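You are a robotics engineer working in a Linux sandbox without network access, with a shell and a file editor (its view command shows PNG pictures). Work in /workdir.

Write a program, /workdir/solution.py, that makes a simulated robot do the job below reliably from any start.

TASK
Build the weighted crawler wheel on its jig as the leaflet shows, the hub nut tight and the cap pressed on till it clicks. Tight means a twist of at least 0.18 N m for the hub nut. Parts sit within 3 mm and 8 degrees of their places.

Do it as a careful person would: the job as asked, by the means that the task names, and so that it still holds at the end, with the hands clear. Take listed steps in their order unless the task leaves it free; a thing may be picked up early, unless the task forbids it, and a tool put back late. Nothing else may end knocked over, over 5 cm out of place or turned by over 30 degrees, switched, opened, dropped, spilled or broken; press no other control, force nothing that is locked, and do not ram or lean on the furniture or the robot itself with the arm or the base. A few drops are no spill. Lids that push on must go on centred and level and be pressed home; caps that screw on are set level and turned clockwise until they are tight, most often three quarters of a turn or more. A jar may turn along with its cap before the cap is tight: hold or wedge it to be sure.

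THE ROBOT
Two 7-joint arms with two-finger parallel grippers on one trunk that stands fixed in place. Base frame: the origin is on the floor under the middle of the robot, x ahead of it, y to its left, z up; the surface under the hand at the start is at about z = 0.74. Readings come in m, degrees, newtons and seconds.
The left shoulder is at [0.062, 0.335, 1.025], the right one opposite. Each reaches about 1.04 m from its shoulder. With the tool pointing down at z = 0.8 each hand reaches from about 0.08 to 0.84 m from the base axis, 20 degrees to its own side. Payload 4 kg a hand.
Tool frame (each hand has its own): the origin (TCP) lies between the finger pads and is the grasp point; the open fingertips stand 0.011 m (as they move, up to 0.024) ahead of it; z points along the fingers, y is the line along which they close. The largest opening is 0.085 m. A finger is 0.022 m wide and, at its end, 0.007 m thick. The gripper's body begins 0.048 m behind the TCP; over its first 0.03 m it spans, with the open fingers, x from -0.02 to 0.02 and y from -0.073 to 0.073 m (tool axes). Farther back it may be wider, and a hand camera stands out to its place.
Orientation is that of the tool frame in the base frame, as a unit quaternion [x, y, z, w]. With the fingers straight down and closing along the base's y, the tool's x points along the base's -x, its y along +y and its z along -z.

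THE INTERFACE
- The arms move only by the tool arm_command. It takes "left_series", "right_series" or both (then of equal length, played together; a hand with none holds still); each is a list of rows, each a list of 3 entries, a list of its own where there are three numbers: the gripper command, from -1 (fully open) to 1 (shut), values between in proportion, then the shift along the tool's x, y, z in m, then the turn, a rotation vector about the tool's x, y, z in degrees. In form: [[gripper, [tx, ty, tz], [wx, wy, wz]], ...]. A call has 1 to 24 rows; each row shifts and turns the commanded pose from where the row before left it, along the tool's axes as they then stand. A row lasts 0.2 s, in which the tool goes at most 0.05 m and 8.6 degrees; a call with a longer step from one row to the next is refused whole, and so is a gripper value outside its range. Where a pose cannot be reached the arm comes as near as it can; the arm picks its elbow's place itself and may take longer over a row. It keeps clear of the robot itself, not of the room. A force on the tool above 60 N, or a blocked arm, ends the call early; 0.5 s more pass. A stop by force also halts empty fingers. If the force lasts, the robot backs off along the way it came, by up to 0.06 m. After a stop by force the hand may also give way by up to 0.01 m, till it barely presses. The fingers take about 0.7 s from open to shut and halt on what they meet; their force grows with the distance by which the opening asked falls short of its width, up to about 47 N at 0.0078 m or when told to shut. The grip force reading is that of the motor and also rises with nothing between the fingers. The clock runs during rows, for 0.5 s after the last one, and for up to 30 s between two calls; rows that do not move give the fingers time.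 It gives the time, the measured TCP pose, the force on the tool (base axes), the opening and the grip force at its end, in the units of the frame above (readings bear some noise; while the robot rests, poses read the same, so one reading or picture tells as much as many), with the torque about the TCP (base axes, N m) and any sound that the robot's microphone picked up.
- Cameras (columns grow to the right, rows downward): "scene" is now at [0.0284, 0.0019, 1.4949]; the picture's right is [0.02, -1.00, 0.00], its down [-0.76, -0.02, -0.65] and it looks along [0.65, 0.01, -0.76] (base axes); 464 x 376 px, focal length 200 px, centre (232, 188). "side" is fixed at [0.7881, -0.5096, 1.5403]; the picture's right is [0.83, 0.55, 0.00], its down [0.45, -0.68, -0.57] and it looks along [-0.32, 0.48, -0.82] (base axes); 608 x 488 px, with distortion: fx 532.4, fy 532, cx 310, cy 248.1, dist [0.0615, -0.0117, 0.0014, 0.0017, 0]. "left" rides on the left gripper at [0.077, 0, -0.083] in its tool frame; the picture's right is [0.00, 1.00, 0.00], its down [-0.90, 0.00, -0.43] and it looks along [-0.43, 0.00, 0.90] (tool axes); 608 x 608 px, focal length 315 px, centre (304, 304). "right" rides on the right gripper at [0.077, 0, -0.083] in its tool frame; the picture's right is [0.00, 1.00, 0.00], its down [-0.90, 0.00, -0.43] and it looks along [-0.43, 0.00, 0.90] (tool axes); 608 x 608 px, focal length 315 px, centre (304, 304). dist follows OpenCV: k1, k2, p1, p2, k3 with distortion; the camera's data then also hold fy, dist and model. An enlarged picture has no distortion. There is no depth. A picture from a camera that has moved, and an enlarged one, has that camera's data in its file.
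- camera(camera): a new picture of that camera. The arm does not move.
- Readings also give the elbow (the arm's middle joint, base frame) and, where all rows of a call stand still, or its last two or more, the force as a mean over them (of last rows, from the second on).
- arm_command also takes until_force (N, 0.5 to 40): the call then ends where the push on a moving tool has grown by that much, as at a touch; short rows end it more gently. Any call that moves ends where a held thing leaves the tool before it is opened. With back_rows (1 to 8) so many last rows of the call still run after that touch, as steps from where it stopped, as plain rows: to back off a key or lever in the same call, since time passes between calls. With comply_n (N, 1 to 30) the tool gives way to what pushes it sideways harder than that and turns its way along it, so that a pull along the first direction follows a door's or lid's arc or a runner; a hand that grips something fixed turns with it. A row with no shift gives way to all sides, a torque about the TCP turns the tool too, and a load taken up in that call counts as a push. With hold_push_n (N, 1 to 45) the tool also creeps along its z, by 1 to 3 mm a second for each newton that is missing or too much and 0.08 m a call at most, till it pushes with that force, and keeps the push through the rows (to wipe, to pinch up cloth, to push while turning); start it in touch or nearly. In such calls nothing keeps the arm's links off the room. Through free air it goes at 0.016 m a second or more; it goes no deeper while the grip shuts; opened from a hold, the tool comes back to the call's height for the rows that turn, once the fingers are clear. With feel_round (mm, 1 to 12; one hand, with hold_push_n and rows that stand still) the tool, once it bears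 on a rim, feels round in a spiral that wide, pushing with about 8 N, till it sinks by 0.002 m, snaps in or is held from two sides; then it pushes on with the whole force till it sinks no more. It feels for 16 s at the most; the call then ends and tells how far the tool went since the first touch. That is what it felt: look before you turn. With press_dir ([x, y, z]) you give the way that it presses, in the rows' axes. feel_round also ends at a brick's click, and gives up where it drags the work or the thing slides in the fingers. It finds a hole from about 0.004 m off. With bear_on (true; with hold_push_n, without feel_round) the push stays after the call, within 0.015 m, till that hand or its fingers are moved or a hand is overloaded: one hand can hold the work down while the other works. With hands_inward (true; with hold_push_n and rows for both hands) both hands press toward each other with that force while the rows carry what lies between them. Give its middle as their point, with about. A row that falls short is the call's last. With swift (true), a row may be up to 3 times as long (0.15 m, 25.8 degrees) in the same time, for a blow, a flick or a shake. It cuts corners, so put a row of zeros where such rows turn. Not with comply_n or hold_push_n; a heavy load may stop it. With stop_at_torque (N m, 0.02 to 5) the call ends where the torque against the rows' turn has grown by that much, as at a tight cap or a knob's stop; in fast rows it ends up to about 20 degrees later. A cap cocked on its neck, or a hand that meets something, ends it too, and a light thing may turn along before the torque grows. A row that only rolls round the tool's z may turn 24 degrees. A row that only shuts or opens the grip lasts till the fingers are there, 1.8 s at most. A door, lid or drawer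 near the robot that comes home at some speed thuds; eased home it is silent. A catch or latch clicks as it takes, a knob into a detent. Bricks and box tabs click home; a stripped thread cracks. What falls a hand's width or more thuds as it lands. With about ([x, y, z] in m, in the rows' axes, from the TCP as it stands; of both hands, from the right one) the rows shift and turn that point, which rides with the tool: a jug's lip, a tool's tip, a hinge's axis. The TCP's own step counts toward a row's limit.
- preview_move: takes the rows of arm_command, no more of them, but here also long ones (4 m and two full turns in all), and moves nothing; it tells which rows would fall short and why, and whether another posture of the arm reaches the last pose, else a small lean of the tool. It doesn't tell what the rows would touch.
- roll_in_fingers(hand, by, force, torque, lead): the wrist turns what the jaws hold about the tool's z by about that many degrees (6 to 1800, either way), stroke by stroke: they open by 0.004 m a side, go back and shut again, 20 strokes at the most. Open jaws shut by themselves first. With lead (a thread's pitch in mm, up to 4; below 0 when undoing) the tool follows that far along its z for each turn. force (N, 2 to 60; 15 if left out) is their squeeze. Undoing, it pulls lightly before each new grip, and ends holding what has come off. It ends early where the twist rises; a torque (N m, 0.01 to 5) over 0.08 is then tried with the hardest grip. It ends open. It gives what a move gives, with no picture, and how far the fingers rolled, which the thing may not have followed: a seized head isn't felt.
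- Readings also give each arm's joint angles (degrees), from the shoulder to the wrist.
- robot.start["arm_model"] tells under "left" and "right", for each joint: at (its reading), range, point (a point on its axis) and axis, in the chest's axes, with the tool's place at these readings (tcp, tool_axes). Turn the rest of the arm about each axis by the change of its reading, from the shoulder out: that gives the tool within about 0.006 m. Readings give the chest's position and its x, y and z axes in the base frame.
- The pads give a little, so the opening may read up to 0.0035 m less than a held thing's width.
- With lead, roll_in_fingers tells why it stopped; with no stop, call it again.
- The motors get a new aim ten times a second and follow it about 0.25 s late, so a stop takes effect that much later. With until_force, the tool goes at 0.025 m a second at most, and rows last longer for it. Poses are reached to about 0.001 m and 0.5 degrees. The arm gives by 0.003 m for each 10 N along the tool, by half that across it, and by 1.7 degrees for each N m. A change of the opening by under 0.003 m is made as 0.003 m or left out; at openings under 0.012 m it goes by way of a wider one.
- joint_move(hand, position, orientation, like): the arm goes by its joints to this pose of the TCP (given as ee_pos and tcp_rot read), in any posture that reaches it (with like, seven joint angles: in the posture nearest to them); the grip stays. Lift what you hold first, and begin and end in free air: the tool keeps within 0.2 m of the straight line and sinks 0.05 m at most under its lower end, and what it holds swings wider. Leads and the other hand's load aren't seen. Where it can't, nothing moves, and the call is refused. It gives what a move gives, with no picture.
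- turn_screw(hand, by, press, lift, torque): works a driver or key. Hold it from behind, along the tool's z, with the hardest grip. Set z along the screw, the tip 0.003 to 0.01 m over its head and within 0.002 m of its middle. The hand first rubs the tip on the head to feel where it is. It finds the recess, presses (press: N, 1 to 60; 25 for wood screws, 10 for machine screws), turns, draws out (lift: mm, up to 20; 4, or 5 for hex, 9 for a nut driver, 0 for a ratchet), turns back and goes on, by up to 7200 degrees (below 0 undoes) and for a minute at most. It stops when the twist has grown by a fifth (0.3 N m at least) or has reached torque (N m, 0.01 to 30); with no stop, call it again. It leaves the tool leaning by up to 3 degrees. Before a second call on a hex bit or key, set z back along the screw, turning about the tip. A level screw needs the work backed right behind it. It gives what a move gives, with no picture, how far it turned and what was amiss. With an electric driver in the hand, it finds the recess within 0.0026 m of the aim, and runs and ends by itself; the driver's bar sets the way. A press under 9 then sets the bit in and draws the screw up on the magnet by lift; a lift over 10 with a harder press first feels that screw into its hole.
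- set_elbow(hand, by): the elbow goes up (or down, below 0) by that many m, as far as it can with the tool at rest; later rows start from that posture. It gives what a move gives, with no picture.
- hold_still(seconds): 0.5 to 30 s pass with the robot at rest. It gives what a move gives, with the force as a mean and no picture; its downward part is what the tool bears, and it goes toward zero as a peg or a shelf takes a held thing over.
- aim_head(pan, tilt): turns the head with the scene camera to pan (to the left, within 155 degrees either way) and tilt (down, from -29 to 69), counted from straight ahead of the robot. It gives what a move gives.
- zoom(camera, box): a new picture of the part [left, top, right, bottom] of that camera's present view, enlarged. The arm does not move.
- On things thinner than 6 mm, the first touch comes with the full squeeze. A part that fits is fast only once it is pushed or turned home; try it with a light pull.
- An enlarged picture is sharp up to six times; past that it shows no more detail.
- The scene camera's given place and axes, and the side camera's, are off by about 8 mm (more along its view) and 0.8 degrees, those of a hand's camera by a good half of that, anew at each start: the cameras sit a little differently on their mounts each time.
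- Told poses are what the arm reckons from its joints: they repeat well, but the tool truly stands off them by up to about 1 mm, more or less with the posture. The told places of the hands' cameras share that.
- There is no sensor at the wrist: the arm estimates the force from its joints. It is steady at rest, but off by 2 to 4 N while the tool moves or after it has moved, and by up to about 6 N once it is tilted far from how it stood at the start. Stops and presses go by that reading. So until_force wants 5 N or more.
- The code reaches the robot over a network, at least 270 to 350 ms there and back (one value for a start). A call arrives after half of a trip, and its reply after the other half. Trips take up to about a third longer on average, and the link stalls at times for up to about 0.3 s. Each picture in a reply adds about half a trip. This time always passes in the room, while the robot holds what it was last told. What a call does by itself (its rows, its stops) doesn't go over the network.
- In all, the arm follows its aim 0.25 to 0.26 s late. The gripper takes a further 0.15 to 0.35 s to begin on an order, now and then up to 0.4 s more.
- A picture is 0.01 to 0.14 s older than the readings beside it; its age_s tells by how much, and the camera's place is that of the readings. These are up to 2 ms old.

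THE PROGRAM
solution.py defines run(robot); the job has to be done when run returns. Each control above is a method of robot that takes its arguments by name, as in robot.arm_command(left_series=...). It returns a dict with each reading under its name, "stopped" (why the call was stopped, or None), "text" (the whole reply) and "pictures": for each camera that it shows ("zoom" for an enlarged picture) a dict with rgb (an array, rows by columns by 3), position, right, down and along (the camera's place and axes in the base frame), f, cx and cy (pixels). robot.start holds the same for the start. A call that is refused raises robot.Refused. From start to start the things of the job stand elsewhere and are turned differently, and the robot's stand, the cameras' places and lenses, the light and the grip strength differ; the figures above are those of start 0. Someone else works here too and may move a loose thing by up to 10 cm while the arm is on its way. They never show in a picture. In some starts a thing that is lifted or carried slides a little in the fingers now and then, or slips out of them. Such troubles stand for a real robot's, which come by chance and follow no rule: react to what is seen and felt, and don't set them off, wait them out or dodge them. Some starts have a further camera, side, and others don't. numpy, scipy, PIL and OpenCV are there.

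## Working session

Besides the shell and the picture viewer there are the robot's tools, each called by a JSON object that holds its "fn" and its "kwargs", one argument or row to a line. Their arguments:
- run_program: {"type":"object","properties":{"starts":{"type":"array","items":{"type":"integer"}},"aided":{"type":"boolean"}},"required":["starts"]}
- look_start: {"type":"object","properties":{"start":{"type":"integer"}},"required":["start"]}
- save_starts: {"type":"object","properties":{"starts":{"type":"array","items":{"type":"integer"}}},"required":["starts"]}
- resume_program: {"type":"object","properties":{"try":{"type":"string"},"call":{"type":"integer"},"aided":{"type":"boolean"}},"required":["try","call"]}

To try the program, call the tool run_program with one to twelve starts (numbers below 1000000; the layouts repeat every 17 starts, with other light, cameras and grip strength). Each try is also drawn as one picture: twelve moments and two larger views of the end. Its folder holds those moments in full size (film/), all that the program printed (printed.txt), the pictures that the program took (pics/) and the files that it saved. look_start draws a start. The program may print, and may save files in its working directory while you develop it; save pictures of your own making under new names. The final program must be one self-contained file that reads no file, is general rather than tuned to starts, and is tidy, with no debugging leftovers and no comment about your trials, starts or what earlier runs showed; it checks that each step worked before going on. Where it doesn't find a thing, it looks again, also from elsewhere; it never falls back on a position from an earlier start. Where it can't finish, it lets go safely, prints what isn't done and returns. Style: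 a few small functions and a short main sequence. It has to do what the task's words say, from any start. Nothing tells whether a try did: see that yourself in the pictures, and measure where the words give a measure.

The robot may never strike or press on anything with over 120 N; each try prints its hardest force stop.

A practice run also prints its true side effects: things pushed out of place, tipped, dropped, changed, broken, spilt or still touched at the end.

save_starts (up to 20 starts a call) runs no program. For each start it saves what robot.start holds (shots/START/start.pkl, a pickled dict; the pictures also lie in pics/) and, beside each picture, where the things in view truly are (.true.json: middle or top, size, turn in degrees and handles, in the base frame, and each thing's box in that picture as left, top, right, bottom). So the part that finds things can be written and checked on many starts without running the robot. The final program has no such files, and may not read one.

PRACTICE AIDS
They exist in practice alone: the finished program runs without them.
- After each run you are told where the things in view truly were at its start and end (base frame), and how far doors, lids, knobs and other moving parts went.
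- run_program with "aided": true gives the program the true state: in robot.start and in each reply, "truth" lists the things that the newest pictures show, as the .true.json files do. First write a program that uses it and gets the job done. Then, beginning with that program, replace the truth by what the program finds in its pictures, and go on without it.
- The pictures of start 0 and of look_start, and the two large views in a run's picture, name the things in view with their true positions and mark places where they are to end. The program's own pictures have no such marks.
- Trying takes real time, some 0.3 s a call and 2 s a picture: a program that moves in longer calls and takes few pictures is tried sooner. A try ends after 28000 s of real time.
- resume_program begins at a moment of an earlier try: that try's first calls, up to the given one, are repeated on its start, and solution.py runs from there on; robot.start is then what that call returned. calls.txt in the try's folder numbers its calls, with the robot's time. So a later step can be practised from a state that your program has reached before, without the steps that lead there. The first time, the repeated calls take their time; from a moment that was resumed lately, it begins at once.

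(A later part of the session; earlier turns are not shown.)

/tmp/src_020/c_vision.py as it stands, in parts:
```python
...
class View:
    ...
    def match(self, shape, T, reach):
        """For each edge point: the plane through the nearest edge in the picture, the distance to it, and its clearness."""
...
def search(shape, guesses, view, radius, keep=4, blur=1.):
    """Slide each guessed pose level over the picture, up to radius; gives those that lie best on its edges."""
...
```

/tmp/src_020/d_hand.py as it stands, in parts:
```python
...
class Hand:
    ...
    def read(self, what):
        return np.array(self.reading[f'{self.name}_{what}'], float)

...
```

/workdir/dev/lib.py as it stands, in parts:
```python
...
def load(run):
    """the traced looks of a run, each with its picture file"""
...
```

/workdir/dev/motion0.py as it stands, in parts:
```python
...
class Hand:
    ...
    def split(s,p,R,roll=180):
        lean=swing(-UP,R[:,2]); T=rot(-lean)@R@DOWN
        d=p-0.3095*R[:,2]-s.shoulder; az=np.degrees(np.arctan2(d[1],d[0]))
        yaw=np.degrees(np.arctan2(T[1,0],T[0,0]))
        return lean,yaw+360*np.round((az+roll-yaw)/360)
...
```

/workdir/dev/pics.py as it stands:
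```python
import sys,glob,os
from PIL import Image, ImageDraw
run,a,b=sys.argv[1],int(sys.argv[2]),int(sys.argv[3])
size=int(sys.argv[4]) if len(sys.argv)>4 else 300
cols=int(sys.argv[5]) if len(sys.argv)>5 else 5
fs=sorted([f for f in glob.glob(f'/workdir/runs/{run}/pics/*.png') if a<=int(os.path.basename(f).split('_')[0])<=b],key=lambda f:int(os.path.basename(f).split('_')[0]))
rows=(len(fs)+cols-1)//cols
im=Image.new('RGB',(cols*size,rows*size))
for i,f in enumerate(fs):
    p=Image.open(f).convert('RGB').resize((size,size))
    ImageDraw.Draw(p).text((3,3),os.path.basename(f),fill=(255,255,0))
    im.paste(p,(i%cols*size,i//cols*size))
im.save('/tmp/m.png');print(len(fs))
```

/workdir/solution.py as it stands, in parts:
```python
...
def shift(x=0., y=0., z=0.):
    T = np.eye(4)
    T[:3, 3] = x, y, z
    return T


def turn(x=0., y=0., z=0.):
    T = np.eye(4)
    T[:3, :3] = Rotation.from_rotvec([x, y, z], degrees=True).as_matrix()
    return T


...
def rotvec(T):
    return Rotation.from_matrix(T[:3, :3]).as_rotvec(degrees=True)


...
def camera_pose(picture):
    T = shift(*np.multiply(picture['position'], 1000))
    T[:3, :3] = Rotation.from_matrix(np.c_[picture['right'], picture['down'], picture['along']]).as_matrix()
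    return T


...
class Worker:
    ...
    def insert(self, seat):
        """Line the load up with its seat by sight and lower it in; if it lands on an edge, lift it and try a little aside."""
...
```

```bash
cd /workdir; grep -n -B4 "TROUBLE" runs/021_start71/trace.txt | cut -c1-230 | head -70; grep -n "PICK" runs/021_start71/trace.txt | cut -c1-150; cat src/d_hand.py
```

```text
137-   fit#50 examine OUTER v[100, 101] share 0.79 at [614.08 103.9  793.96] tilt 0.1 d [ 0.   -0.01  0.01] r [-0.02  0.   -0.  ]
138-   fit#51 inspect WASHER v[103, 104] share 0.78 at [730.25 -73.68 747.28] tilt 27.2 d [-0.05 -0.5  -1.  ] r [ 0.24 -4.78 -0.23]
139-PICK hub washer right t=630 cost 13.7 lean 32/9/32 held [ 8.97  0.   27.36] stretch 723/582 roll 321/77 goal [ 0.  0. 43.]
140-     [r t=634] grip 31.9   F [ 1.4 -1.  -1.2] p [728.9 -64.9 857.7] w 32.4
141:!! TROUBLE the right hand fell short
--
145-   fit#53 examine WASHER v[107, 108] share 0.17 at [613.92 104.6  801.87] tilt 4.4 d [ 0.08 -0.45 -0.88] r [-4.39 -0.14  0.03]
146-   fit#54 inspect WASHER v[110, 111] share 0.77 at [730.16 -73.73 747.78] tilt 27.4 d [ 0.17 -0.03 -0.51] r [ 0.3  -4.61 -0.21]
147-PICK hub washer right t=669 cost 14.1 lean 32/8/32 held [ 8.97  0.   27.36] stretch 724/582 roll 321/77 goal [ 0.  0. 43.]
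148-     [r t=673] grip 31.9   F [ 0.9  0.1 -0.7] p [728.5 -65.2 857.8] w 31.6
149:!! TROUBLE the right hand fell short
--
153-   fit#56 examine WASHER v[114, 115] share 0.18 at [613.92 104.54 801.64] tilt 4.2 d [ 0.08 -0.51 -1.11] r [-4.12 -0.57  0.03]
154-   fit#57 inspect WASHER v[117, 118] share 0.78 at [730.21 -73.62 748.01] tilt 27.4 d [ 0. -0.  0.] r [-0.   -0.01  0.01]
155-PICK hub washer right t=709 cost 13.4 lean 32/8/32 held [ 8.97  0.   27.36] stretch 723/582 roll 322/77 goal [ 0.  0. 43.]
156-     [r t=713] grip 31.9   F [ 0.5 -1.3 -1.2] p [727.9 -65.  859.2] w 32.0
157:!! TROUBLE the right hand fell short
--
161-   fit#59 examine WASHER v[121, 122] share 0.18 at [614.02 104.55 801.9 ] tilt 8.1 d [ 0.04 -0.12 -0.2 ] r [-3.47  1.22 -0.04]
162-   fit#60 inspect WASHER v[124, 125] share 0.77 at [730.14 -73.6  747.74] tilt 27.4 d [-0.   -0.01 -0.02] r [-0.   -0.02 -0.01]
163-PICK hub washer right t=751 cost 14.1 lean 32/8/32 held [ 8.97  0.   27.36] stretch 724/582 roll 321/77 goal [ 0.  0. 43.]
164-     [r t=755] grip 31.9   F [ 1.1  0.1 -1.4] p [728.9 -65.5 857.2] w 31.6
165:!! TROUBLE the right hand fell short
--
169-   fit#62 examine WASHER v[128, 129] share 0.17 at [613.9  104.61 801.58] tilt 6.1 d [ 0.04 -0.14 -0.43] r [-2.9   0.91 -0.  ]
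170-   fit#63 inspect WASHER v[131, 132] share 0.78 at [730.27 -73.58 747.66] tilt 27.1 d [-0.27 -0.51  0.59] r [-13.    10.85   6.74]
171-PICK hub washer right t=791 cost 10.9 lean 32/7/32 held [ 8.97  0.   27.36] stretch 717/582 roll 325/77 goal [ 0.  0. 43.]
172-     [r t=795] grip 31.9   F [ 0.1  0.1 -1.5] p [728.8 -64.9 857.7] w 32.0
173:!! TROUBLE the right hand fell short
3:PICK inner rim left t=176 cost 0.0 lean 0/0/0 held [ 0.   -0.   43.47] stretch 503/605 roll 191/112 goal [0. 0. 0.]
20:PICK brass weight left t=231 cost 1.5 lean 0/0/0 held [ 0. -0. 36.] stretch 674/622 roll 170/202 goal [19.  0.  4.]
37:PICK brass weight right t=301 cost 1.5 lean 0/0/0 held [ 0.  0. 36.] stretch 599/696 roll 113/141 goal [-19.   0.   4.]
53:PICK brass weight left t=363 cost 1.5 lean 0/0/0 held [ 0.  0. 36.] stretch 686/598 roll 102/111 goal [ 0. 19.  4.]
69:PICK brass weight left t=411 cost 1.9 lean 0/0/0 held [ 0. -0. 36.] stretch 504/612 roll 211/114 goal [  0. -19.   4.]
89:PICK lock ring left t=469 cost 3.4 lean 16/13/16 held [ 1.66  0.   24.96] stretch 439/553 roll 151/75 goal [ 0.  0. 14.]
106:PICK tyre left t=520 cost 1.1 lean 0/0/0 held [  0.   -41.    55.04] stretch 584/567 roll 50/82 goal [0. 0. 3.]
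123:PICK outer rim left t=574 cost 1.3 lean 0/0/0 held [ 0.   -0.   30.24] stretch 675/608 roll 181/52 goal [ 0.   0.  34.5]
139:PICK hub washer right t=630 cost 13.7 lean 32/9/32 held [ 8.97  0.   27.36] stretch 723/582 roll 321/77 goal [ 0.  0. 43.]
147:PICK hub washer right t=669 cost 14.1 lean 32/8/32 held [ 8.97  0.   27.36] stretch 724/582 roll 321/77 goal [ 0.  0. 43.]
155:PICK hub washer right t=709 cost 13.4 lean 32/8/32 held [ 8.97  0.   27.36] stretch 723/582 roll 322/77 goal [ 0.  0. 43.]
163:PICK hub washer right t=751 cost 14.1 lean 32/8/32 held [ 8.97  0.   27.36] stretch 724/582 roll 321/77 goal [ 0.  0. 43.]
171:PICK hub washer right t=791 cost 10.9 lean 32/7/32 held [ 8.97  0.   27.36] stretch 717/582 roll 325/77 goal [ 0.  0. 43.]
179:PICK hub washer right t=834 cost 13.8 lean 32/23/32 held [ 8.97 -0.   27.36] stretch 709/582 roll 34/77 goal [ 0.  0. 43.]
195:PICK hub nut left t=908 cost 1.2 lean 0/0/0 held [ 0.   -0.   27.03] stretch 591/612 roll 84/52 goal [ 0.   0.  55.5]
236:PICK hub cap left t=1217 cost 2.7 lean 0/0/0 held [ 6.   -0.   26.48] stretch 711/617 roll 173/52 goal [ 0.  0. 63.]


# ---------------------------------------------------------------- the hands

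UPPER_ARM, FOREARM, WRIST_TO_TCP = 421., 314., 309.5
FULLY_OPEN = 85.


class Trouble(Exception):
    """A step did not go as meant; it may be tried again."""


class Stuck(Exception):
    """The job cannot be finished."""


def hand_balls(opening):
    """Balls (x, y, z, radius) that fill the gripper, its camera and the wrist."""
    tip = [(x, y, 0, 0) for x in (-11, -4, 4, 11) for y in (0, 7)]
    pad = [(x, 3.5, z, 3.5) for x in (-7.5, 7.5) for z in (-4, -12, -21, -32)]
    back = [(x, *ball) for x in (-5, 5) for ball in [(9.5, -7, 2.5), (12, -13, 2.5), (12, -24, 4)]]
    links = [(x, 7, z, 6) for x in (-14, 14) for z in (-44, -54)] + [(0, 10, -37, 12), (0, 20, -54, 19)]
    finger = np.vstack([np.add(tip + pad + back + links, [0, opening / 2, tip_ahead(opening), 0]), (0, 42 + opening / 8, -72, 21)])
    body = [(0, 0, -90, 39), (0, 0, -135, 46), (0, 0, -190, 50), (0, 0, -250, 50), (0, 0, -310, 55), (80, 0, -100, 30), (60, 0, -165, 35)]
    return np.vstack([finger, finger * [1, -1, 1, 1], body])


def between(A, B, t, extra_turn=0.):
    """The tool pose at share t of the way from A to B: its lean and its turn about the upright change evenly."""
    leans = [swing(-UP, T[:3, 2]) for T in (A, B)]
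    yaws = [heading((turn(*-lean) @ T @ DOWN)[:, 0]) for lean, T in zip(leans, (A, B))]
    yaw = yaws[0] + t * (wrap(yaws[1] - yaws[0]) + extra_turn)
    return shift(*(A + t * (B - A))[:3, 3]) @ turn(*(leans[0] + t * (leans[1] - leans[0]))) @ turn(z=yaw) @ DOWN


class Hand:
    def __init__(self, robot, name):
        self.robot, self.name, self.side = robot, name, 1 if name == 'left' else -1
        self.shoulder, self.berth = np.array([60., 333. * self.side, 1025.]), np.array([300., 295. * self.side, 1030.])
        self.reading, self.mount, self.grip, self.plate = robot.start, MOUNT, -1., None
        self.pose, self.sounds = self.measured(), ''

    def read(self, what):
        return np.array(self.reading[f'{self.name}_{what}'], float)

    def measured(self):
        return shift(*1000 * self.read('ee_pos')) @ turn(*Rotation.from_quat(self.read('tcp_rot')).as_rotvec(degrees=True))

    @property
    def opening(self):
        return 1000 * float(self.read('opening'))

    def posture(self, T):
        """With the elbow up: the elbow's place, the arm's stretch, and the wrist's twist, bend and roll (0 to 360)."""
        x, y, z, tcp = np.moveaxis(T[..., :3, :], -1, 0)
        line = tcp - WRIST_TO_TCP * z - self.shoulder
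        stretch, forward = norm(line, axis=-1), unit(line)
        span = np.clip(stretch, 150, UPPER_ARM + FOREARM - 1)[..., None]
        a = (UPPER_ARM ** 2 - FOREARM ** 2 + span ** 2) / (2 * span)
        hinge = unit(np.cross(UP, forward))
        upper = a * forward + np.sqrt(UPPER_ARM ** 2 - a ** 2) * np.cross(forward, hinge)
        forearm = span * forward - upper
        wrist = np.cross(forearm, z)
        roll = np.degrees(np.arctan2(-dot(wrist, x), dot(wrist, y))) % 360
        return self.shoulder + upper, stretch, angle(hinge, wrist), angle(forearm, z), roll

    def strain(self, T):
        """Zero where the arm takes the pose with ease; over one where it comes near its limits."""
        _, stretch, twist, bend, roll = self.posture(T)
        wrist = T[..., :2, 3] - WRIST_TO_TCP * T[..., :2, 2]
        other_hand = norm(wrist - self.berth[:2] * [1, -1], axis=-1)
        excess = [(stretch - 712) / 12, (330 - stretch) / 40, (twist - 80) / 25, (35 - bend) / 12, (bend - 98) / 10,
                  (abs(roll - 180) - 135) / 15, (320 - other_hand) / 50]
        return np.sum(np.maximum(excess, 0) ** 2, axis=0)

    def way(self, goal, count=12):
        """Poses from here to the goal, turning the way round that the last joint allows."""
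        rolls = [self.posture(between(self.pose, goal, t))[4] for t in np.linspace(0, 1, 13)]
        now = 180 - self.side * self.read('joint angles')[6]
        ends = now + wrap(rolls[0] - now) + wrap(np.diff(rolls)).sum()
        extra = 360 * np.round((rolls[-1] - ends) / 360) if not -15 < ends < 375 or abs(rolls[-1] - 180) < 165 else 0
        return [between(self.pose, goal, t, extra) for t in np.linspace(0, 1, count + 1)[1:]]

    def play(self, rows, **options):
        self.reading = self.robot.arm_command(**{self.name + '_series': rows}, **options)
        self.sounds += str(self.reading.get('heard') or '')
        return self.reading['stopped']

    def still(self, count):
        return [[self.grip, [0, 0, 0], [0, 0, 0]]] * count

    def follow(self, poses, step=40., rest=1, **options):
        """Go through the poses in straight lines; gives why the arm stopped or fell short, or None.

        The rows count from the commanded pose, which a stop or the end of the arm's reach sets back; lag and touch do not."""
        rows, at = [], self.pose
        for goal in poses:
            count = int(max(norm((goal - at)[:3, 3]) / step, norm(rotvec(inv(at) @ goal)) / 8.3)) + 1
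            start, rotation = at, rotvec(inv(at) @ goal)
            for t in np.arange(1, count + 1) / count:
                pose = placed(start @ turn(*t * rotation), (start + t * (goal - start))[:3, 3])
                change, at = inv(at) @ pose, pose
                rows.append([self.grip, (change[:3, 3] / 1000).tolist(), rotvec(change).tolist()])
        rows += self.still(rest)
        stopped = None
        for k in range(0, len(rows), 24):
            stopped = stopped or self.play(rows[k:k + 24], **options)
        if self.miss(at) > 2 and not stopped and not options:
            self.play(self.still(2))
        self.pose = self.measured() if stopped or self.miss(at) > 2 and not options else at
        return stopped or (f'the {self.name} hand fell short' if self.miss(at) > 6 else None)

    def miss(self, goal):
        """How far the tool is from the goal; a degree counts as one and a half millimetres."""
        error = inv(goal) @ self.measured()
        return max(norm(error[:3, 3]), 1.5 * norm(rotvec(error)))

    def move(self, *poses, **options):
        failure = self.follow(poses, **options)
        if failure:
            raise Trouble(failure)

    def raise_elbow(self):
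        if norm(1000 * self.read('elbow') - self.posture(self.pose)[0]) > 55:
            self.reading = self.robot.set_elbow(hand=self.name, by=0.25)

    def open_to(self, width):
        """Set the opening; a width of zero shuts the fingers as hard as they go."""
        self.grip = float(np.clip(1 - 2 * width / FULLY_OPEN, -1, 1))
        self.play(self.still(1))

    def look(self, point=None, radius=None):
        """Take a picture, enlarged round the point if one is given. It also tells the tool's pose most exactly."""
        if point is None:
            picture = self.robot.camera(camera=self.name)['pictures'][self.name]
        else:
            p = apply(inv(self.pose @ self.mount), point)
            half = int(np.clip(315 * radius / max(p[2], 1), 51, 304))
            u, v = np.clip(304 + 315 * p[:2] / max(p[2], 1), half, 608 - half).astype(int).tolist()
            picture = self.robot.zoom(camera=self.name, box=[u - half, v - half, u + half, v + half])['pictures']['zoom']
        self.pose = camera_pose(picture) @ inv(MOUNT)
        return View(picture, self.pose @ self.mount, self.pose, self.opening)

    def aimed(self, orientation, point, distance, offset=(0., -0.2)):
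        """The tool pose of that orientation whose camera has the point at that distance and offset from its axis."""
        camera = orientation @ self.mount
        return shift(*(point - apply(camera, distance * unit(np.r_[offset, 1.])))) @ orientation
```

```bash
cd /workdir; python3 - <<'E'
import glob,re,collections
import numpy as np
H={'inner rim':33.5,'brass weight':11,'lock ring':7,'tyre':22,'outer rim':11,'hub washer':3.5,'hub nut':5.5,'hub cap':6}
rows=[]
for f in sorted(glob.glob('runs/01[6-9]_*/trace.txt')+glob.glob('runs/021_*/trace.txt')):
    cur=None
    for l in open(f):
        m=re.match(r'PICK (.*) (left|right) .*lean (\d+)/(\d+)/(\d+) held \[(.*?)\].*goal \[(.*)\]',l)
        if m:
            g=[float(x) for x in m.group(7).split()]
            cur=dict(kind=m.group(1),run=f.split('/')[1],held=float(m.group(6).split()[2]),hand=m.group(2)) if np.hypot(*g[:2])<25 and m.group(3)=='0' and int(m.group(4))<2 else None
            continue
        if not cur: continue
        if 'TROUBLE' in l: cur=None; continue
        m=re.search(r'fit#\d+ pick .* at \[(.*?)\]',l)
        if m: cur['z']=float(m.group(1).split()[2])-H[cur['kind']]+cur['held']
        m=re.search(r"until_force': 12.* p \[(.*?)\]",l)
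        if m and 'down' not in cur: cur['down']=float(m.group(1).split()[2])
        m=re.search(r"grip .* p \[(.*?)\]",l)
        if m and 'down' in cur and 'grip' not in cur: cur['grip']=float(m.group(1).split()[2])
        m=re.search(r"LOAD \S* *\[(.*?)\]",l)
        if m: cur.setdefault('load',[]).append([float(x) for x in m.group(1).split()])
        m=re.match(r'\s*GAP (\S+)',l)
        if m and float(m.group(1))<3.5:
            cur['gap']=float(m.group(1)); rows.append(cur); cur=None
for k in H:
    r=[x for x in rows if x['kind']==k]
    if len(r)<4: continue
    a=np.array([[x['down']-x['z'],x['grip']-x['z'],x['gap'],sum(l[2] for l in x['load']),x['load'][0][0]] for x in r])
    print(k,len(r),'mean',a.mean(0).round(2),'sd',a.std(0).round(2),'corr gap~down,grip',np.corrcoef(a[:,2],a[:,0])[0,1].round(2),np.corrcoef(a[:,2],a[:,1])[0,1].round(2),'sd gap-grip',(a[:,2]-a[:,1]).std().round(2),'sd gap-down',(a[:,2]-a[:,0]).std().round(2))
by=collections.defaultdict(list)
for x in rows: by[x['run'],x['hand']].append((x['down']-x['z'],x['gap']))
for k,v in by.items():
    if len(v)>2: print(k,len(v),np.mean(v,0).round(1),np.std(v,0).round(1))
E
```

```text
inner rim 16 mean [-0.19  0.01 -0.39 -0.1  -0.27] sd [0.48 0.47 0.53 0.4  0.36] corr gap~down,grip 0.39 0.47 sd gap-grip 0.52 sd gap-down 0.56
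brass weight 104 mean [-0.35 -0.08  0.05 -0.01 -0.07] sd [0.5  0.54 0.67 0.39 0.39] corr gap~down,grip 0.63 0.65 sd gap-grip 0.51 sd gap-down 0.52
lock ring 17 mean [-0.47 -0.07 -0.35 -0.48  0.01] sd [0.35 0.42 0.36 0.5  0.38] corr gap~down,grip 0.03 -0.07 sd gap-grip 0.57 sd gap-down 0.49
tyre 30 mean [-0.39 -0.09 -0.05  0.31  0.66] sd [0.57 0.54 0.49 0.7  0.41] corr gap~down,grip 0.51 0.37 sd gap-grip 0.58 sd gap-down 0.53
outer rim 15 mean [-0.3  -0.   -1.41  0.18 -0.17] sd [0.47 0.34 0.61 0.6  0.29] corr gap~down,grip -0.49 -0.58 sd gap-grip 0.85 sd gap-down 0.93
hub washer 17 mean [-0.16  0.15  0.62 -0.03  0.09] sd [0.63 0.7  0.99 0.34 0.27] corr gap~down,grip 0.73 0.75 sd gap-grip 0.66 sd gap-down 0.68
hub nut 13 mean [-0.36  0.07  0.39 -0.03  0.04] sd [0.64 0.57 0.47 0.35 0.33] corr gap~down,grip 0.66 0.64 sd gap-grip 0.45 sd gap-down 0.49
hub cap 23 mean [-0.26  0.01  0.85 -0.11  0.03] sd [0.64 0.68 0.8  0.63 0.37] corr gap~down,grip 0.64 0.62 sd gap-grip 0.65 sd gap-down 0.63
('016_start25', 'left') 3 [-0.1  0.7] [0.4 0.1]
('016_start26', 'right') 3 [-0.5 -0.4] [0.3 1. ]
('016_start26', 'left') 6 [-0.1 -0.1] [0.4 0.5]
('016_start30', 'left') 8 [-0.4  0.3] [0.6 0.8]
('016_start32', 'right') 3 [-0.5 -0.2] [0.4 0.1]
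('016_start38', 'left') 6 [-0.4  0.1] [0.3 0.3]
('017_start25', 'left') 5 [-0.1  0.4] [0.2 0.3]
('017_start33', 'left') 7 [-0.1  0.1] [0.3 0.9]
('017_start38', 'left') 6 [-0.1  0.1] [0.7 0.7]
('018_start41', 'left') 6 [-0.6  0.1] [0.4 0.4]
('018_start42', 'left') 6 [0.7 1.2] [0.3 0.3]
('018_start43', 'right') 3 [-0.5 -0.5] [0.3 0.8]
('018_start43', 'left') 4 [-0.5 -0.1] [0.3 0.5]
('018_start44', 'left') 6 [-0.3 -0.2] [0.4 0.5]
('018_start45', 'left') 4 [-0.6 -0.5] [0.3 0.1]
('018_start45', 'right') 7 [-0.5  0.1] [0.4 0.8]
('018_start46', 'left') 9 [-0.2  0. ] [0.5 0.5]
('018_start47', 'left') 7 [-0.6  0.3] [0.4 0.3]
('018_start48', 'left') 6 [-0.5  0.3] [0.2 0.7]
('018_start49', 'left') 3 [-0.3  0.1] [0.2 0.3]
('018_start49', 'right') 7 [-0.5  0.1] [0.4 0.8]
('019_start50', 'left') 7 [-0.4 -0.1] [0.3 0.4]
('019_start51', 'right') 7 [-0.7 -1.2] [0.3 0.7]
('019_start51', 'left') 3 [-0.4  0.5] [0.2 0.5]
('019_start52', 'left') 5 [-0.8 -0.1] [0.5 0.3]
('019_start52', 'right') 4 [-0.4 -0.8] [0.3 1.1]
('019_start53', 'left') 6 [-0.5 -0.2] [0.4 0.4]
('019_start54', 'left') 8 [-0.6 -0.6] [0.4 0.4]
('019_start55', 'left') 6 [-0.4 -0.2] [0.2 0.3]
('019_start56', 'left') 7 [-0.2  0.1] [0.3 0.4]
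('019_start57', 'left') 3 [-0.4 -0. ] [0.4 0.4]
('019_start57', 'right') 4 [-0.3 -0.2] [0.4 0.4]
('019_start58', 'left') 6 [-0.3 -0.3] [0.4 0.5]
('019_start59', 'left') 6 [-0.8 -0.3] [0.3 0.3]
('019_start60', 'left') 4 [-0.6 -0.7] [0.3 0.2]
('019_start60', 'right') 3 [-0.3 -1.2] [0.4 0.5]
('019_start61', 'left') 6 [-0.4  0. ] [0.3 0.3]
('021_start64', 'left') 9 [1.2 2.4] [0.1 0.4]
('021_start71', 'left') 8 [-0.3 -0.2] [0.3 0.3]
```

```bash
cd /workdir; cat src/g_plan.py; grep -n "blocked" src/*.py
```

```text
# ---------------------------------------------------------------- choosing a grasp

Plan = collections.namedtuple('Plan', 'cost hand grasp goal')
YAWS = np.array([turn(z=a) for a in range(0, 360, 15)])
HOVER, HOPELESS = 60., 150.


def attitude(T):
    """0 for a part that stands, 90 for one that lies on its side, 180 for one that is upside down."""
    return 90 * int(tilt_of(T) > 55) + 90 * int(tilt_of(T) > 125)


def way_out(T):
    """The direction in which a part at that pose is lifted, and from which it is approached."""
    return UP if attitude(T) == 90 else T[:3, 2] * np.sign(T[2, 2])


@functools.cache
def grasps(kind, slant):
    """Tool poses in the part's frame that hold it well, at about that slant to its axis, and the cost of each."""
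    leans = sorted({side * (slant + lean) for side in (1, -1) for lean in range(-32, 33, 8)})
    offsets = [0] if kind.wall else range(-8, 9) if slant else (0, 3, -3, 6, -6)
    balls, tip, found = hand_balls(kind.width + kind.gap), tip_ahead(kind.width), []
    band = np.arange(*kind.band, 0.25)[:, None] * UP
    for lean, offset, rise in itertools.product(leans, offsets, range(-12, 3, 2) if slant else (0, 1.5, 3)):
        T = shift(offset, kind.wall, kind.floor + rise + 11 * abs(np.sin(np.radians(lean)))) @ turn(y=lean) @ DOWN @ shift(z=-tip)
        x, _, z = apply(inv(T), band).T
        contact = 0.25 * np.sum((abs(x) < 10.5) & (z < tip))
        if contact > 2.5 and np.min(kind.shape.distance(apply(T, balls[:, :3])) - balls[:, 3]) > 0.8:
            found.append((T, 20 / min(contact, 10) + abs(abs(lean) - slant) / 25 + abs(offset) / 10 + max(rise, 0) / 3))
    costs = np.array([cost for _, cost in found])
    return np.array([T for T, _ in found]), costs - costs.min()


def plan_move(scene, hands, part, goals):
    """The best way for one hand to take the part and put it at one of the goals."""
    kind, plans = part.kind, [Plan(np.inf, hands[0], None, None)]
    tools, own_costs = grasps(kind, (attitude(part.pose) + attitude(goals[0])) // 2)

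    def costs(hand, pose, chosen, opening):
        """For each grasp and each turn about the part's axis that differs for its seat: the least cost, and its yaw."""
        poses = pose @ YAWS @ tools[chosen, None]
        cost = 4 * hand.strain(poses) + hand.strain(shift(z=HOVER) @ poses)
        reached = cost < 30
        cost[reached] += scene.risk(poses[reached], (kind.width, opening), part)
        cost[~reached] += HOPELESS
        cost = cost.reshape(len(chosen), -1, kind.symmetry // 15)
        return cost.min(1), cost.argmin(1) * cost.shape[2] + np.arange(cost.shape[2])

    for hand in hands:
        pick, pick_yaws = costs(hand, part.pose, np.arange(len(tools)), kind.width + kind.gap)
        pick += own_costs[:, None]
        chosen = np.argsort(pick.min(1))[:120]
        for goal in goals:
            place, place_yaws = costs(hand, goal, chosen, kind.width + 5)
            total = pick[chosen] + place + (goal[2, 3] - goals[0][2, 3]) / 2
            k, n = np.unravel_index(total.argmin(), total.shape)
            taken, put = YAWS[pick_yaws[chosen[k], n]], YAWS[place_yaws[k, n]]
            plans.append(Plan(total[k, n], hand, taken @ tools[chosen[k]], goal @ put @ inv(taken)))
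    return min(plans, key=lambda plan: plan.cost)


def free_spots(scene, part):
    """Poses on the board where the part can be put down, the roomiest spots first."""
    spots = np.array([scene.at(x, y, BOARD) for x in (-70, -35, 0, 35) for y in range(-200, 201, 25)])
    around = spots[:, None] + np.vstack([circle(r, 12 + r / 3)[::4, :3] for r in (1, 15, 30, 45)])
    rooms, best = np.minimum(scene.room(around, part) - (around - spots[:, None])[..., 2], 0).sum(1) - abs(spots - scene.at())[:, 1] / 100, []
    for spot in spots[np.argsort(-rooms)]:
        if len(best) < 3 and all(norm(spot - other) > 60 for other in best):
            best.append(spot)
    return best


def plan_next(scene, hands, part):
    """The part's next move: to its seat, or a quarter turn nearer to upright; by way of a stop where that is easier."""
    goals, spots = [shift(z=part.kind.slide) @ seat for seat in scene.free_seats(part.kind)], free_spots(scene, part)
    stops = [shift(*spot) for spot in spots]
    lying, leaning = ([laid(part.kind.shape, R, spots[0], scene.ground) for R in tilted(tilts, 45)] for tilts in ([90], [20, 40]))
    if attitude(part.pose) == 90 and part.kind in LARGE_KINDS:
        goals, stops = stops + leaning, []
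    elif attitude(part.pose) == 90:
        goals, stops = [shift(z=drop) @ stop for stop in stops[:2] for drop in (0, 3, 6, 9)], lying
    elif attitude(part.pose) == 180:
        goals, stops = lying, []
    plans = [plan_move(scene, hands, part, goals)]
    later = Scene(scene.plate, scene.fitted, [other for other in scene.loose if other is not part])
    for stop in stops if plans[0].cost > 8 else []:
        first = plan_move(scene, hands, part, [stop])
        plans.append(first._replace(cost=first.cost + plan_move(later, hands, part._replace(pose=stop), goals).cost + 1))
    return min(plans, key=lambda plan: plan.cost)
src/f_scene.py:33:        self.fallen, self.blocked = set(), []
src/f_scene.py:80:        """For each tool pose, a cost that grows as the hand comes near anything, or near a pose in which it was blocked."""
src/f_scene.py:87:        felt = sum(20 * (norm((tools - T)[..., :3, 3], axis=-1) < 20) * (tools[..., :3, 1] @ T[:3, 1]) ** 8 for T in self.blocked)
src/h_work.py:158:            self.scene.blocked.append(tool)
```

```bash
cd /workdir; grep -n "MOUNT =" -A2 src/*.py; grep -n "def camera_pose" -A6 src/*.py; python3 - <<'E'
import glob,re,pickle
import numpy as np
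np.set_printoptions(precision=2,suppress=True)
for run in ['021_start64','018_start42','019_start51','019_start59','021_start71','019_start60']:
    L=pickle.load(open(f'runs/{run}/log.pkl','rb'))
    lines=open(f'runs/{run}/trace.txt').read().split('\n')
    d={'left':[],'right':[]}
    for i,l in enumerate(lines):
        if l.startswith('PICK'):
            m=re.search(r'inspect \w+ v\[\d+, (\d+)\]',lines[i-1]) or re.search(r'v\[\d+, (\d+)\]',lines[i-1])
            p=re.search(r' p \[(.*?)\]',lines[i+1])
            if m and p:
                v=L['log'][int(m.group(1))]
                d[v['hand']].append(v['tool'][:3,:3].T@(np.array(p.group(1).split(),float)-v['tool'][:3,3]))
    for h in d:
        if d[h]:
            mount=[v['mount'] for v in L['log'] if v['hand']==h][-1]
            print(run,h,len(d[h]),np.mean(d[h],0),np.std(d[h],0),'mount',mount[:3,3])
E
```

```text
src/a_geom.py:79:MOUNT = shift(77, 0, -83) @ turn(y=-25.47) @ turn(z=90)
src/c_vision.py:10:def camera_pose(picture):
src/c_vision.py-11-    T = shift(*np.multiply(picture['position'], 1000))
src/c_vision.py-12-    T[:3, :3] = Rotation.from_matrix(np.c_[picture['right'], picture['down'], picture['along']]).as_matrix()
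src/c_vision.py-13-    return T
src/c_vision.py-14-
src/c_vision.py-15-
src/c_vision.py-16-def doubled(directions):
021_start64 left 12 [ 1.49  0.04 -1.74] [0.21 0.19 0.15] mount [ 84.55  -1.43 -93.73]
021_start64 right 1 [-0.49  0.3  -0.26] [0. 0. 0.] mount [ 80.03   2.64 -88.57]
018_start42 left 7 [ 0.55 -0.62 -1.01] [0.08 0.13 0.14] mount [ 88.05  -1.88 -91.21]
018_start42 right 4 [0.31 0.22 0.05] [0.15 0.11 0.15] mount [ 75.66   1.13 -87.09]
019_start51 left 4 [0.57 0.32 0.14] [0.21 0.07 0.16] mount [ 78.7    1.55 -84.21]
019_start51 right 8 [-0.31 -0.02  0.38] [0.15 0.15 0.16] mount [ 77.47   3.99 -75.73]
019_start59 left 7 [0.97 0.33 0.16] [0.11 0.29 0.1 ] mount [ 74.29   0.13 -77.76]
019_start59 right 4 [-0.57  0.02  0.11] [0.09 0.19 0.16] mount [ 76.65  -2.7  -83.05]
021_start71 left 9 [ 0.08 -0.69  0.17] [0.25 0.16 0.16] mount [ 76.37  -5.8  -83.46]
021_start71 right 7 [0.52 0.49 0.15] [0.13 0.12 0.08] mount [ 74.56  -3.08 -79.6 ]
019_start60 left 6 [-0.14  0.76 -0.  ] [0.09 0.11 0.15] mount [ 72.4   -0.4  -81.13]
019_start60 right 6 [-0.02 -0.86  0.27] [0.21 0.32 0.37] mount [ 70.46  -2.5  -81.44]
```

```bash
cd /workdir; cat src/e_bench.py; ls shots | head -30 | tr '\n' ' '; cat runs/021_start64/pics/000_left.json; python3 - <<'E'
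import glob,pickle,sys
import numpy as np
from scipy.spatial.transform import Rotation
sys.path.insert(0,'/workdir')
import solution as S
np.set_printoptions(precision=2,suppress=True)
for f in sorted(glob.glob('shots/*/start.pkl'),key=lambda f:int(f.split('/')[1]))[:20]:
    s=pickle.load(open(f,'rb'))
    out=[]
    for h in 'left','right':
        T=S.shift(*1000*np.array(s[h+'_ee_pos']))@S.turn(*Rotation.from_quat(s[h+'_tcp_rot']).as_rotvec(degrees=True))
        E=S.inv(S.camera_pose(s['pictures'][h])@S.inv(S.MOUNT))@T
        out+= [E[:3,3],S.rotvec(E),s['pictures'][h]['f']]
    print(f.split('/')[1],*out)
E
```

```text
# ---------------------------------------------------------------- the jig, and the cameras' true places

TABLE_GUESS, BOARD_THICKNESS, PLATE_THICKNESS, PEG_HEIGHT = 740., 6., 10., 8.


def facing(hand, point, roll, outward=0., sideways=0.):
    """A tool orientation near straight down. roll turns the camera from the shoulder's side toward the other arm."""
    bearing = heading(point - hand.shoulder)
    return turn(z=bearing) @ turn(sideways, -outward) @ turn(z=hand.side * roll) @ DOWN


def lowest(T, opening=FULLY_OPEN):
    balls = hand_balls(opening)
    return (apply(T, balls[:, :3])[:, 2] - balls[:, 3]).min()


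def park(hand):
    goal = placed(facing(hand, hand.berth, 60), hand.berth)
    if norm((goal - hand.pose)[:3, 3]) > 20:
        hand.move(shift(z=max(0, 900 - hand.pose[2, 3])) @ hand.pose)
        hand.move(*hand.way(goal), step=48, rest=0)
        hand.raise_elbow()


def spot_jig(view):
    """The middle of the blue square plate in a view, turned as its sides are, or None."""
    r, g, b = np.moveaxis(cv2.GaussianBlur(view.rgb.astype('f4'), (0, 0), 1) + 4, 2, 0)
    contours, _ = cv2.findContours((b > 1.25 * r).astype('u1'), cv2.RETR_EXTERNAL, cv2.CHAIN_APPROX_NONE)
    level = TABLE_GUESS + BOARD_THICKNESS + PLATE_THICKNESS - 3
    for contour in contours:
        outline = view.on_level(contour[:, 0], level)[:, :2].astype('f4')
        centre, sides, angle = cv2.minAreaRect(outline)
        if 80 < min(sides) and max(sides) < 112 and cv2.contourArea(outline) > 0.85 * sides[0] * sides[1]:
            T = shift(*centre, level) @ turn(z=wrap(angle, 90))
            around = view.sample(view.rgb, view.project(apply(T, circle(75, -7)[:, :3]))[None])[0].astype(float)
            if np.mean(around[:, 0] > 1.2 * around[:, 2]) > 0.5:
                return T
    return None


def find_jig(robot, hands):
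    for pan in 0, 20, -20:
        robot.aim_head(pan=pan, tilt=50)
        picture = robot.zoom(camera='scene', box=[116, 94, 348, 282])['pictures']['zoom']
        found = spot_jig(View(picture, camera_pose(picture)))
        if found is not None:
            return found
    for hand, y in itertools.product(hands, (100, -50)):
        spot = np.array([480., y * hand.side, 1020.])
        hand.move(*hand.way(placed(facing(hand, spot, 50), spot)))
        found = spot_jig(hand.look())
        park(hand)
        if found is not None:
            return found
    raise Trouble('the jig was not found')


def outlook(hand, point, distance, roll, outward=0., sideways=0., offset=(0., -0.2), above=TABLE_GUESS + 100):
    """A pose for a look at the point: as asked, or leaning and drawn back as far as reach and clearance call for."""
    options = []
    for more, back, spin in itertools.product(range(0, 50, 6), range(0, 120, 15), (0, 15, 30)):
        T = hand.aimed(facing(hand, point, roll + spin, outward + more, sideways), point, distance + back, offset)
        options.append((20 * hand.strain(T) + more / 6 + back / 15 + spin / 10 + max(0, above - lowest(T)), T))
    return min(options, key=lambda option: option[0])[1]


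def solve_mount(sights, peg):
    """The camera's mount and the peg's pose that explain where its corners were seen, and how well they do so."""
    def unpack(x):
        return MOUNT @ shift(*x[:3]) @ turn(*x[3:6]), peg @ shift(*x[6:9]) @ turn(z=x[9])

    def misses(x):
        mount, top = unpack(x)
        seen = [apply(inv(tool @ mount) @ top, PEG.corners) for tool, _ in sights]
        errors = np.array([p[:, :2] - rays * p[:, 2:] for p, (_, rays) in zip(seen, sights)])
        shifts = errors.mean(1, keepdims=True)
        data = np.r_[shifts.ravel() / 0.15, (errors - shifts).ravel() / 0.04]
        return np.r_[data / (1 + (data / 2) ** 2) ** 0.35, x / [4, 4, 4, 0.4, 0.4, 0.4, 15, 15, 3, 3]]

    result = least_squares(misses, np.zeros(10))
    return *unpack(result.x), 0.15 * np.median(abs(result.fun[:2 * len(sights)]))


def calibrate(hand, plate):
    """Look at the jig's peg from several sides: gives the top of its plate and corrects the camera's mount."""
    hand.move(*hand.way(outlook(hand, plate[:3, 3], 230, 50)))
    hand.raise_elbow()
    closer = spot_jig(hand.look())
    rough = peg = (plate if closer is None else closer) @ shift(z=PEG_HEIGHT + 3)
    sights = []
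    for distance, roll, outward, sideways, offset in [
            (190, 50, 0, 0, (0, -0.2)), (170, 100, 0, 0, (0, -0.1)), (170, 130, 0, -22, (0, -0.6)), (250, 175, 0, 0, (0.4, -0.1)),
            (170, 215, 0, 0, (-0.1, 0)), (170, 180, 25, 0, (0, -0.2)), (170, 70, 0, 22, (-0.45, -0.3)), (170, 50, 22, 0, (0.35, -0.4))]:
        hand.move(*hand.way(outlook(hand, peg[:3, 3], distance, roll, outward, sideways * hand.side, offset)), rest=2)
        hand.raise_elbow()
        view = hand.look(peg[:3, 3], 30)
        guesses = search(PEG, [peg @ shift(z=z) for z in (-8, 0, 8)], view, 22)
        pose, share = best_fit(PEG, guesses, [view], [9, 9, 9, 1, 1, 3], 0.6)
        if share > 0.6:
            corners = apply(inv(view.camera) @ pose, PEG.corners)
            sights.append((view.tool, corners[:, :2] / corners[:, 2:]))
            hand.mount, peg, scatter = solve_mount(sights, rough)
    if len(sights) < 5 or scatter > 0.4:
        raise Trouble(f'the {hand.name} camera did not make out the peg')
    return peg @ shift(z=-PEG_HEIGHT)
0 1 10 11 12 13 14 15 16 2 3 4 5 6 7 8 9 {"position": [0.4281, 0.4108, 1.1284], "right": [0.0007, 1.0, 0.0005], "down": [0.9015, -0.0008, 0.4326], "along": [0.4327, 0.0002, -0.9015], "f": 315.3, "cx": 304.0, "cy": 304.0, "age_s": 0.05}0 [ 0.22 -0.84  0.22] [0.04 0.02 0.06] 315.3 [ 0.41 -0.25 -0.  ] [ 0.04 -0.04 -0.  ] 315.3
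1 [-0.27 -0.76 -0.06] [ 0.01 -0.   -0.04] 315.3 [ 0.   -0.37 -0.18] [ 0.   -0.13 -0.03] 315.3
2 [ 1.1  -0.14  0.09] [ 0.01 -0.05 -0.02] 315.3 [0.61 0.11 0.41] [-0.08  0.01  0.03] 315.3
3 [ 0.17  0.43 -0.04] [0.09 0.   0.04] 315.3 [-1.22  0.3  -0.52] [ 0.04 -0.01  0.03] 315.3
4 [ 0.54 -0.16  0.05] [-0.05 -0.04 -0.05] 315.3 [0.55 0.06 0.25] [-0.02  0.04 -0.03] 315.3
5 [ 0.81 -0.3  -0.  ] [ 0.05 -0.04  0.02] 315.3 [0.82 0.06 0.12] [0.05 0.02 0.09] 315.3
6 [-0.28 -0.51  0.5 ] [-0.01  0.15  0.01] 315.3 [ 0.22 -0.64  0.51] [-0.02  0.15 -0.02] 315.3
7 [ 0.29 -0.31 -0.01] [-0.13 -0.08  0.06] 315.3 [ 0.4  -0.06  0.3 ] [-0.14 -0.   -0.01] 315.3
8 [-0.42  0.76  0.18] [ 0.06 -0.02 -0.03] 315.3 [-0.26  0.3   0.23] [ 0.08  0.02 -0.08] 315.3
9 [0.49 0.7  0.39] [ 0.03  0.11 -0.1 ] 315.3 [-0.    0.35  0.08] [ 0.09  0.09 -0.03] 315.3
10 [0.46 0.62 0.05] [-0.15  0.04 -0.  ] 315.3 [0.31 0.49 0.01] [-0.11  0.01  0.09] 315.3
11 [ 0.65 -0.61 -0.15] [0.1  0.04 0.09] 315.3 [ 0.65 -0.25  0.13] [0.09 0.06 0.01] 315.3
12 [-0.07 -0.66  0.11] [ 0.12  0.04 -0.04] 315.3 [ 0.52 -0.25  0.21] [ 0.02  0.01 -0.14] 315.3
13 [ 0.58 -0.46  0.27] [ 0.11 -0.06  0.04] 315.3 [ 0.39  0.04 -0.03] [0.09 0.02 0.07] 315.3
14 [-0.53 -0.15 -0.04] [0.07 0.05 0.03] 315.3 [-0.17 -0.71  0.02] [ 0.03 -0.02  0.06] 315.3
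15 [ 0.   -0.89 -0.09] [ 0.07 -0.07  0.01] 315.3 [ 0.35 -0.53  0.05] [ 0.07 -0.08  0.06] 315.3
16 [-0.76  0.02 -0.25] [-0.   -0.04 -0.01] 315.3 [-2.72 -0.56 -1.22] [-0.04 -0.08  0.02] 315.3
```

```bash
cd /workdir; python3 - <<'E'
import glob,re,pickle
import numpy as np
np.set_printoptions(precision=2,suppress=True)
out=[]
for run in sorted(glob.glob('runs/01[6-9]_*')+glob.glob('runs/021_*')):
    try: L=pickle.load(open(f'{run}/log.pkl','rb'))
    except Exception: continue
    lines=open(f'{run}/trace.txt').read().split('\n')
    d={'left':[],'right':[]}; ld={'left':[],'right':[]}; gp={'left':[],'right':[]}
    hand=None
    for i,l in enumerate(lines):
        if l.startswith('PICK'):
            hand=re.search(r' (left|right) ',l).group(1); first=not any(k in l for k in('tyre','outer','ring')); gfirst=not 'outer' in l
            m=re.search(r'v\[\d+, (\d+)\]',lines[i-1]); p=re.search(r' p \[(.*?)\]',lines[i+1])
            if m and p:
                v=L['log'][int(m.group(1))]
                d[v['hand']].append(v['tool'][:3,:3].T@(np.array(p.group(1).split(),float)-v['tool'][:3,3]))
        m=re.search(r"LOAD +\[(.*?)\]",l)
        if m and first: ld[hand].append([float(x) for x in m.group(1).split()]); first=False
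        m=re.match(r'\s*GAP (\S+)',l)
        if m and gfirst and abs(float(m.group(1)))<3.5: gp[hand].append(float(m.group(1))); gfirst=False
    for h in d:
        if len(ld[h])>1 and gp[h]: out.append(np.r_[np.median(d[h],0),np.median(ld[h],0),np.median(gp[h])])
a=np.array(out); print(len(a),'sd',a.std(0),'mean',a.mean(0))
for i,j,n in (0,3,'x'),(1,4,'y'),(2,5,'z'),(2,6,'gap~z'),(0,6,'gap~x'):
    print(n,'slope',np.polyfit(a[:,i],a[:,j],1),'corr',np.corrcoef(a[:,i],a[:,j])[0,1].round(2))
print(a[np.argsort(a[:,1])][:,[1,4]].T)
E
python3 dev/pics.py 020_start64 455 500 300 5
```

```text
15
numpy/_core/fromnumeric.py:3860: RuntimeWarning: Mean of empty slice.
  return _methods._mean(a, axis=axis, dtype=dtype,
numpy/_core/_methods.py:144: RuntimeWarning: invalid value encountered in scalar divide
  ret = ret.dtype.type(ret / rcount)
Traceback (most recent call last):
  File "<stdin>", line 24, in <module>
ValueError: setting an array element with a sequence. The requested array has an inhomogeneous shape after 1 dimensions. The detected shape was (54,) + inhomogeneous part.
```

View /tmp/m.png

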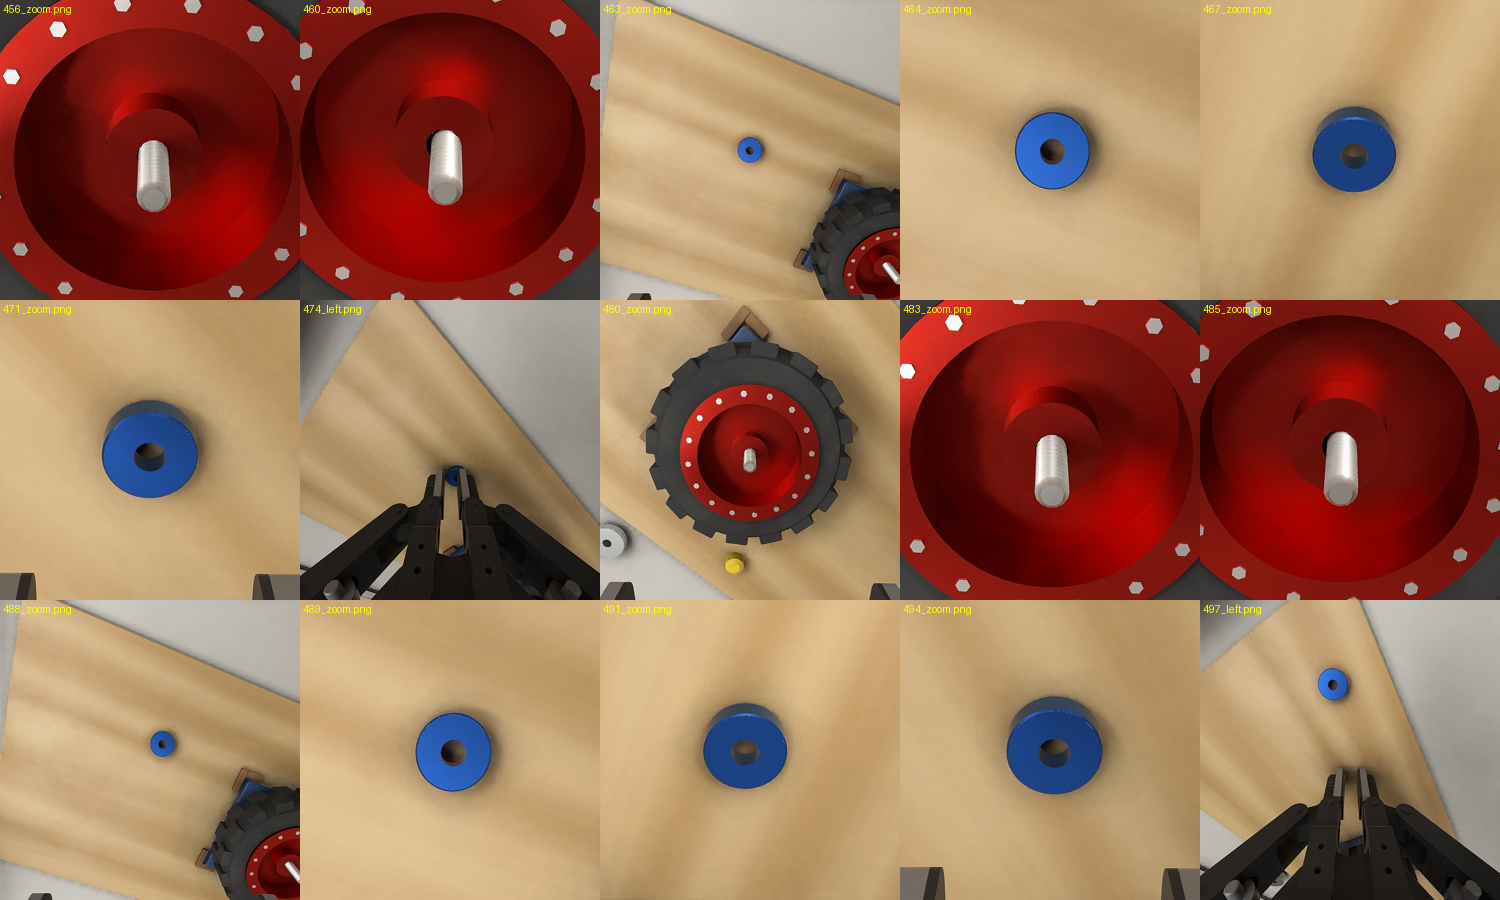

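```bash
cd /workdir; cat > dev/offs.py <<'E'
import glob,re,pickle,sys
import numpy as np
np.set_printoptions(precision=2,suppress=True,linewidth=200)
out=[]
for run in sorted(sum([glob.glob('runs/'+g+'_*') for g in sys.argv[1:]],[])):
    try: L=pickle.load(open(f'{run}/log.pkl','rb'))
    except Exception: continue
    lines=open(f'{run}/trace.txt').read().split('\n')
    d={'left':[],'right':[]}; ld={'left':[],'right':[]}; gp={'left':[],'right':[]}
    hand=None
    for i,l in enumerate(lines):
        if l.startswith('PICK'):
            hand=re.search(r' (left|right) ',l).group(1); first=not any(k in l for k in('tyre','outer','ring')); gfirst=not 'outer' in l
            m=re.search(r'v\[\d+, (\d+)\]',lines[i-1]); p=re.search(r' p \[(.*?)\]',lines[i+1])
            if m and p:
                v=L['log'][int(m.group(1))]
                d[v['hand']].append(v['tool'][:3,:3].T@(np.array(p.group(1).split(),float)-v['tool'][:3,3]))
        m=re.search(r"LOAD +\[(.*?)\]",l)
        if m and first: ld[hand].append([float(x) for x in m.group(1).split()]); first=False
        m=re.match(r'\s*GAP (\S+)',l)
        if m and gfirst and abs(float(m.group(1)))<3.5: gp[hand].append(float(m.group(1))); gfirst=False
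    for h in d:
        if len(ld[h])>1 and gp[h] and d[h]: out.append(np.r_[np.median(d[h],0),np.median(ld[h],0),np.median(gp[h])])
a=np.array(out); print(len(a),'sd',a.std(0),'mean',a.mean(0))
for i,j,n in (0,3,'x'),(1,4,'y'),(2,5,'z'),(2,6,'gap~z'),(0,6,'gap~x'):
    print(n,'slope',np.polyfit(a[:,i],a[:,j],1),'corr',np.corrcoef(a[:,i],a[:,j])[0,1].round(2))
print(a[np.argsort(a[:,1])][:,[1,4]].T)
E
python3 dev/offs.py '01[6-9]' 021
```

```text
40 sd [0.49 0.44 0.35 0.17 0.18 0.19 0.54] mean [ 0.14  0.03  0.04 -0.04 -0.04  0.   -0.02]
x slope [ 0.07 -0.05] corr 0.19
y slope [-0.06 -0.04] corr -0.16
z slope [0. 0.] corr 0.01
gap~z slope [-1.21  0.04] corr -0.78
gap~x slope [ 0.33 -0.06] corr 0.3
[[-0.93 -0.76 -0.67 -0.65 -0.63 -0.61 -0.45 -0.39 -0.38 -0.29 -0.27 -0.26 -0.23 -0.17 -0.15 -0.11 -0.02 -0.01  0.02  0.06  0.08  0.14  0.17  0.2   0.26  0.31  0.32  0.33  0.34  0.42  0.43  0.45
   0.45  0.47  0.49  0.53  0.59  0.6   0.64  0.73]
 [ 0.07  0.   -0.07 -0.12 -0.21  0.54 -0.19  0.3  -0.13 -0.1  -0.11  0.07  0.04  0.08 -0.09 -0.15 -0.15 -0.17 -0.04  0.01  0.12 -0.1   0.06 -0.32 -0.23 -0.14  0.01 -0.11 -0.34 -0.06  0.02  0.12
  -0.15  0.4  -0.15 -0.24  0.17  0.01 -0.04 -0.26]]
```

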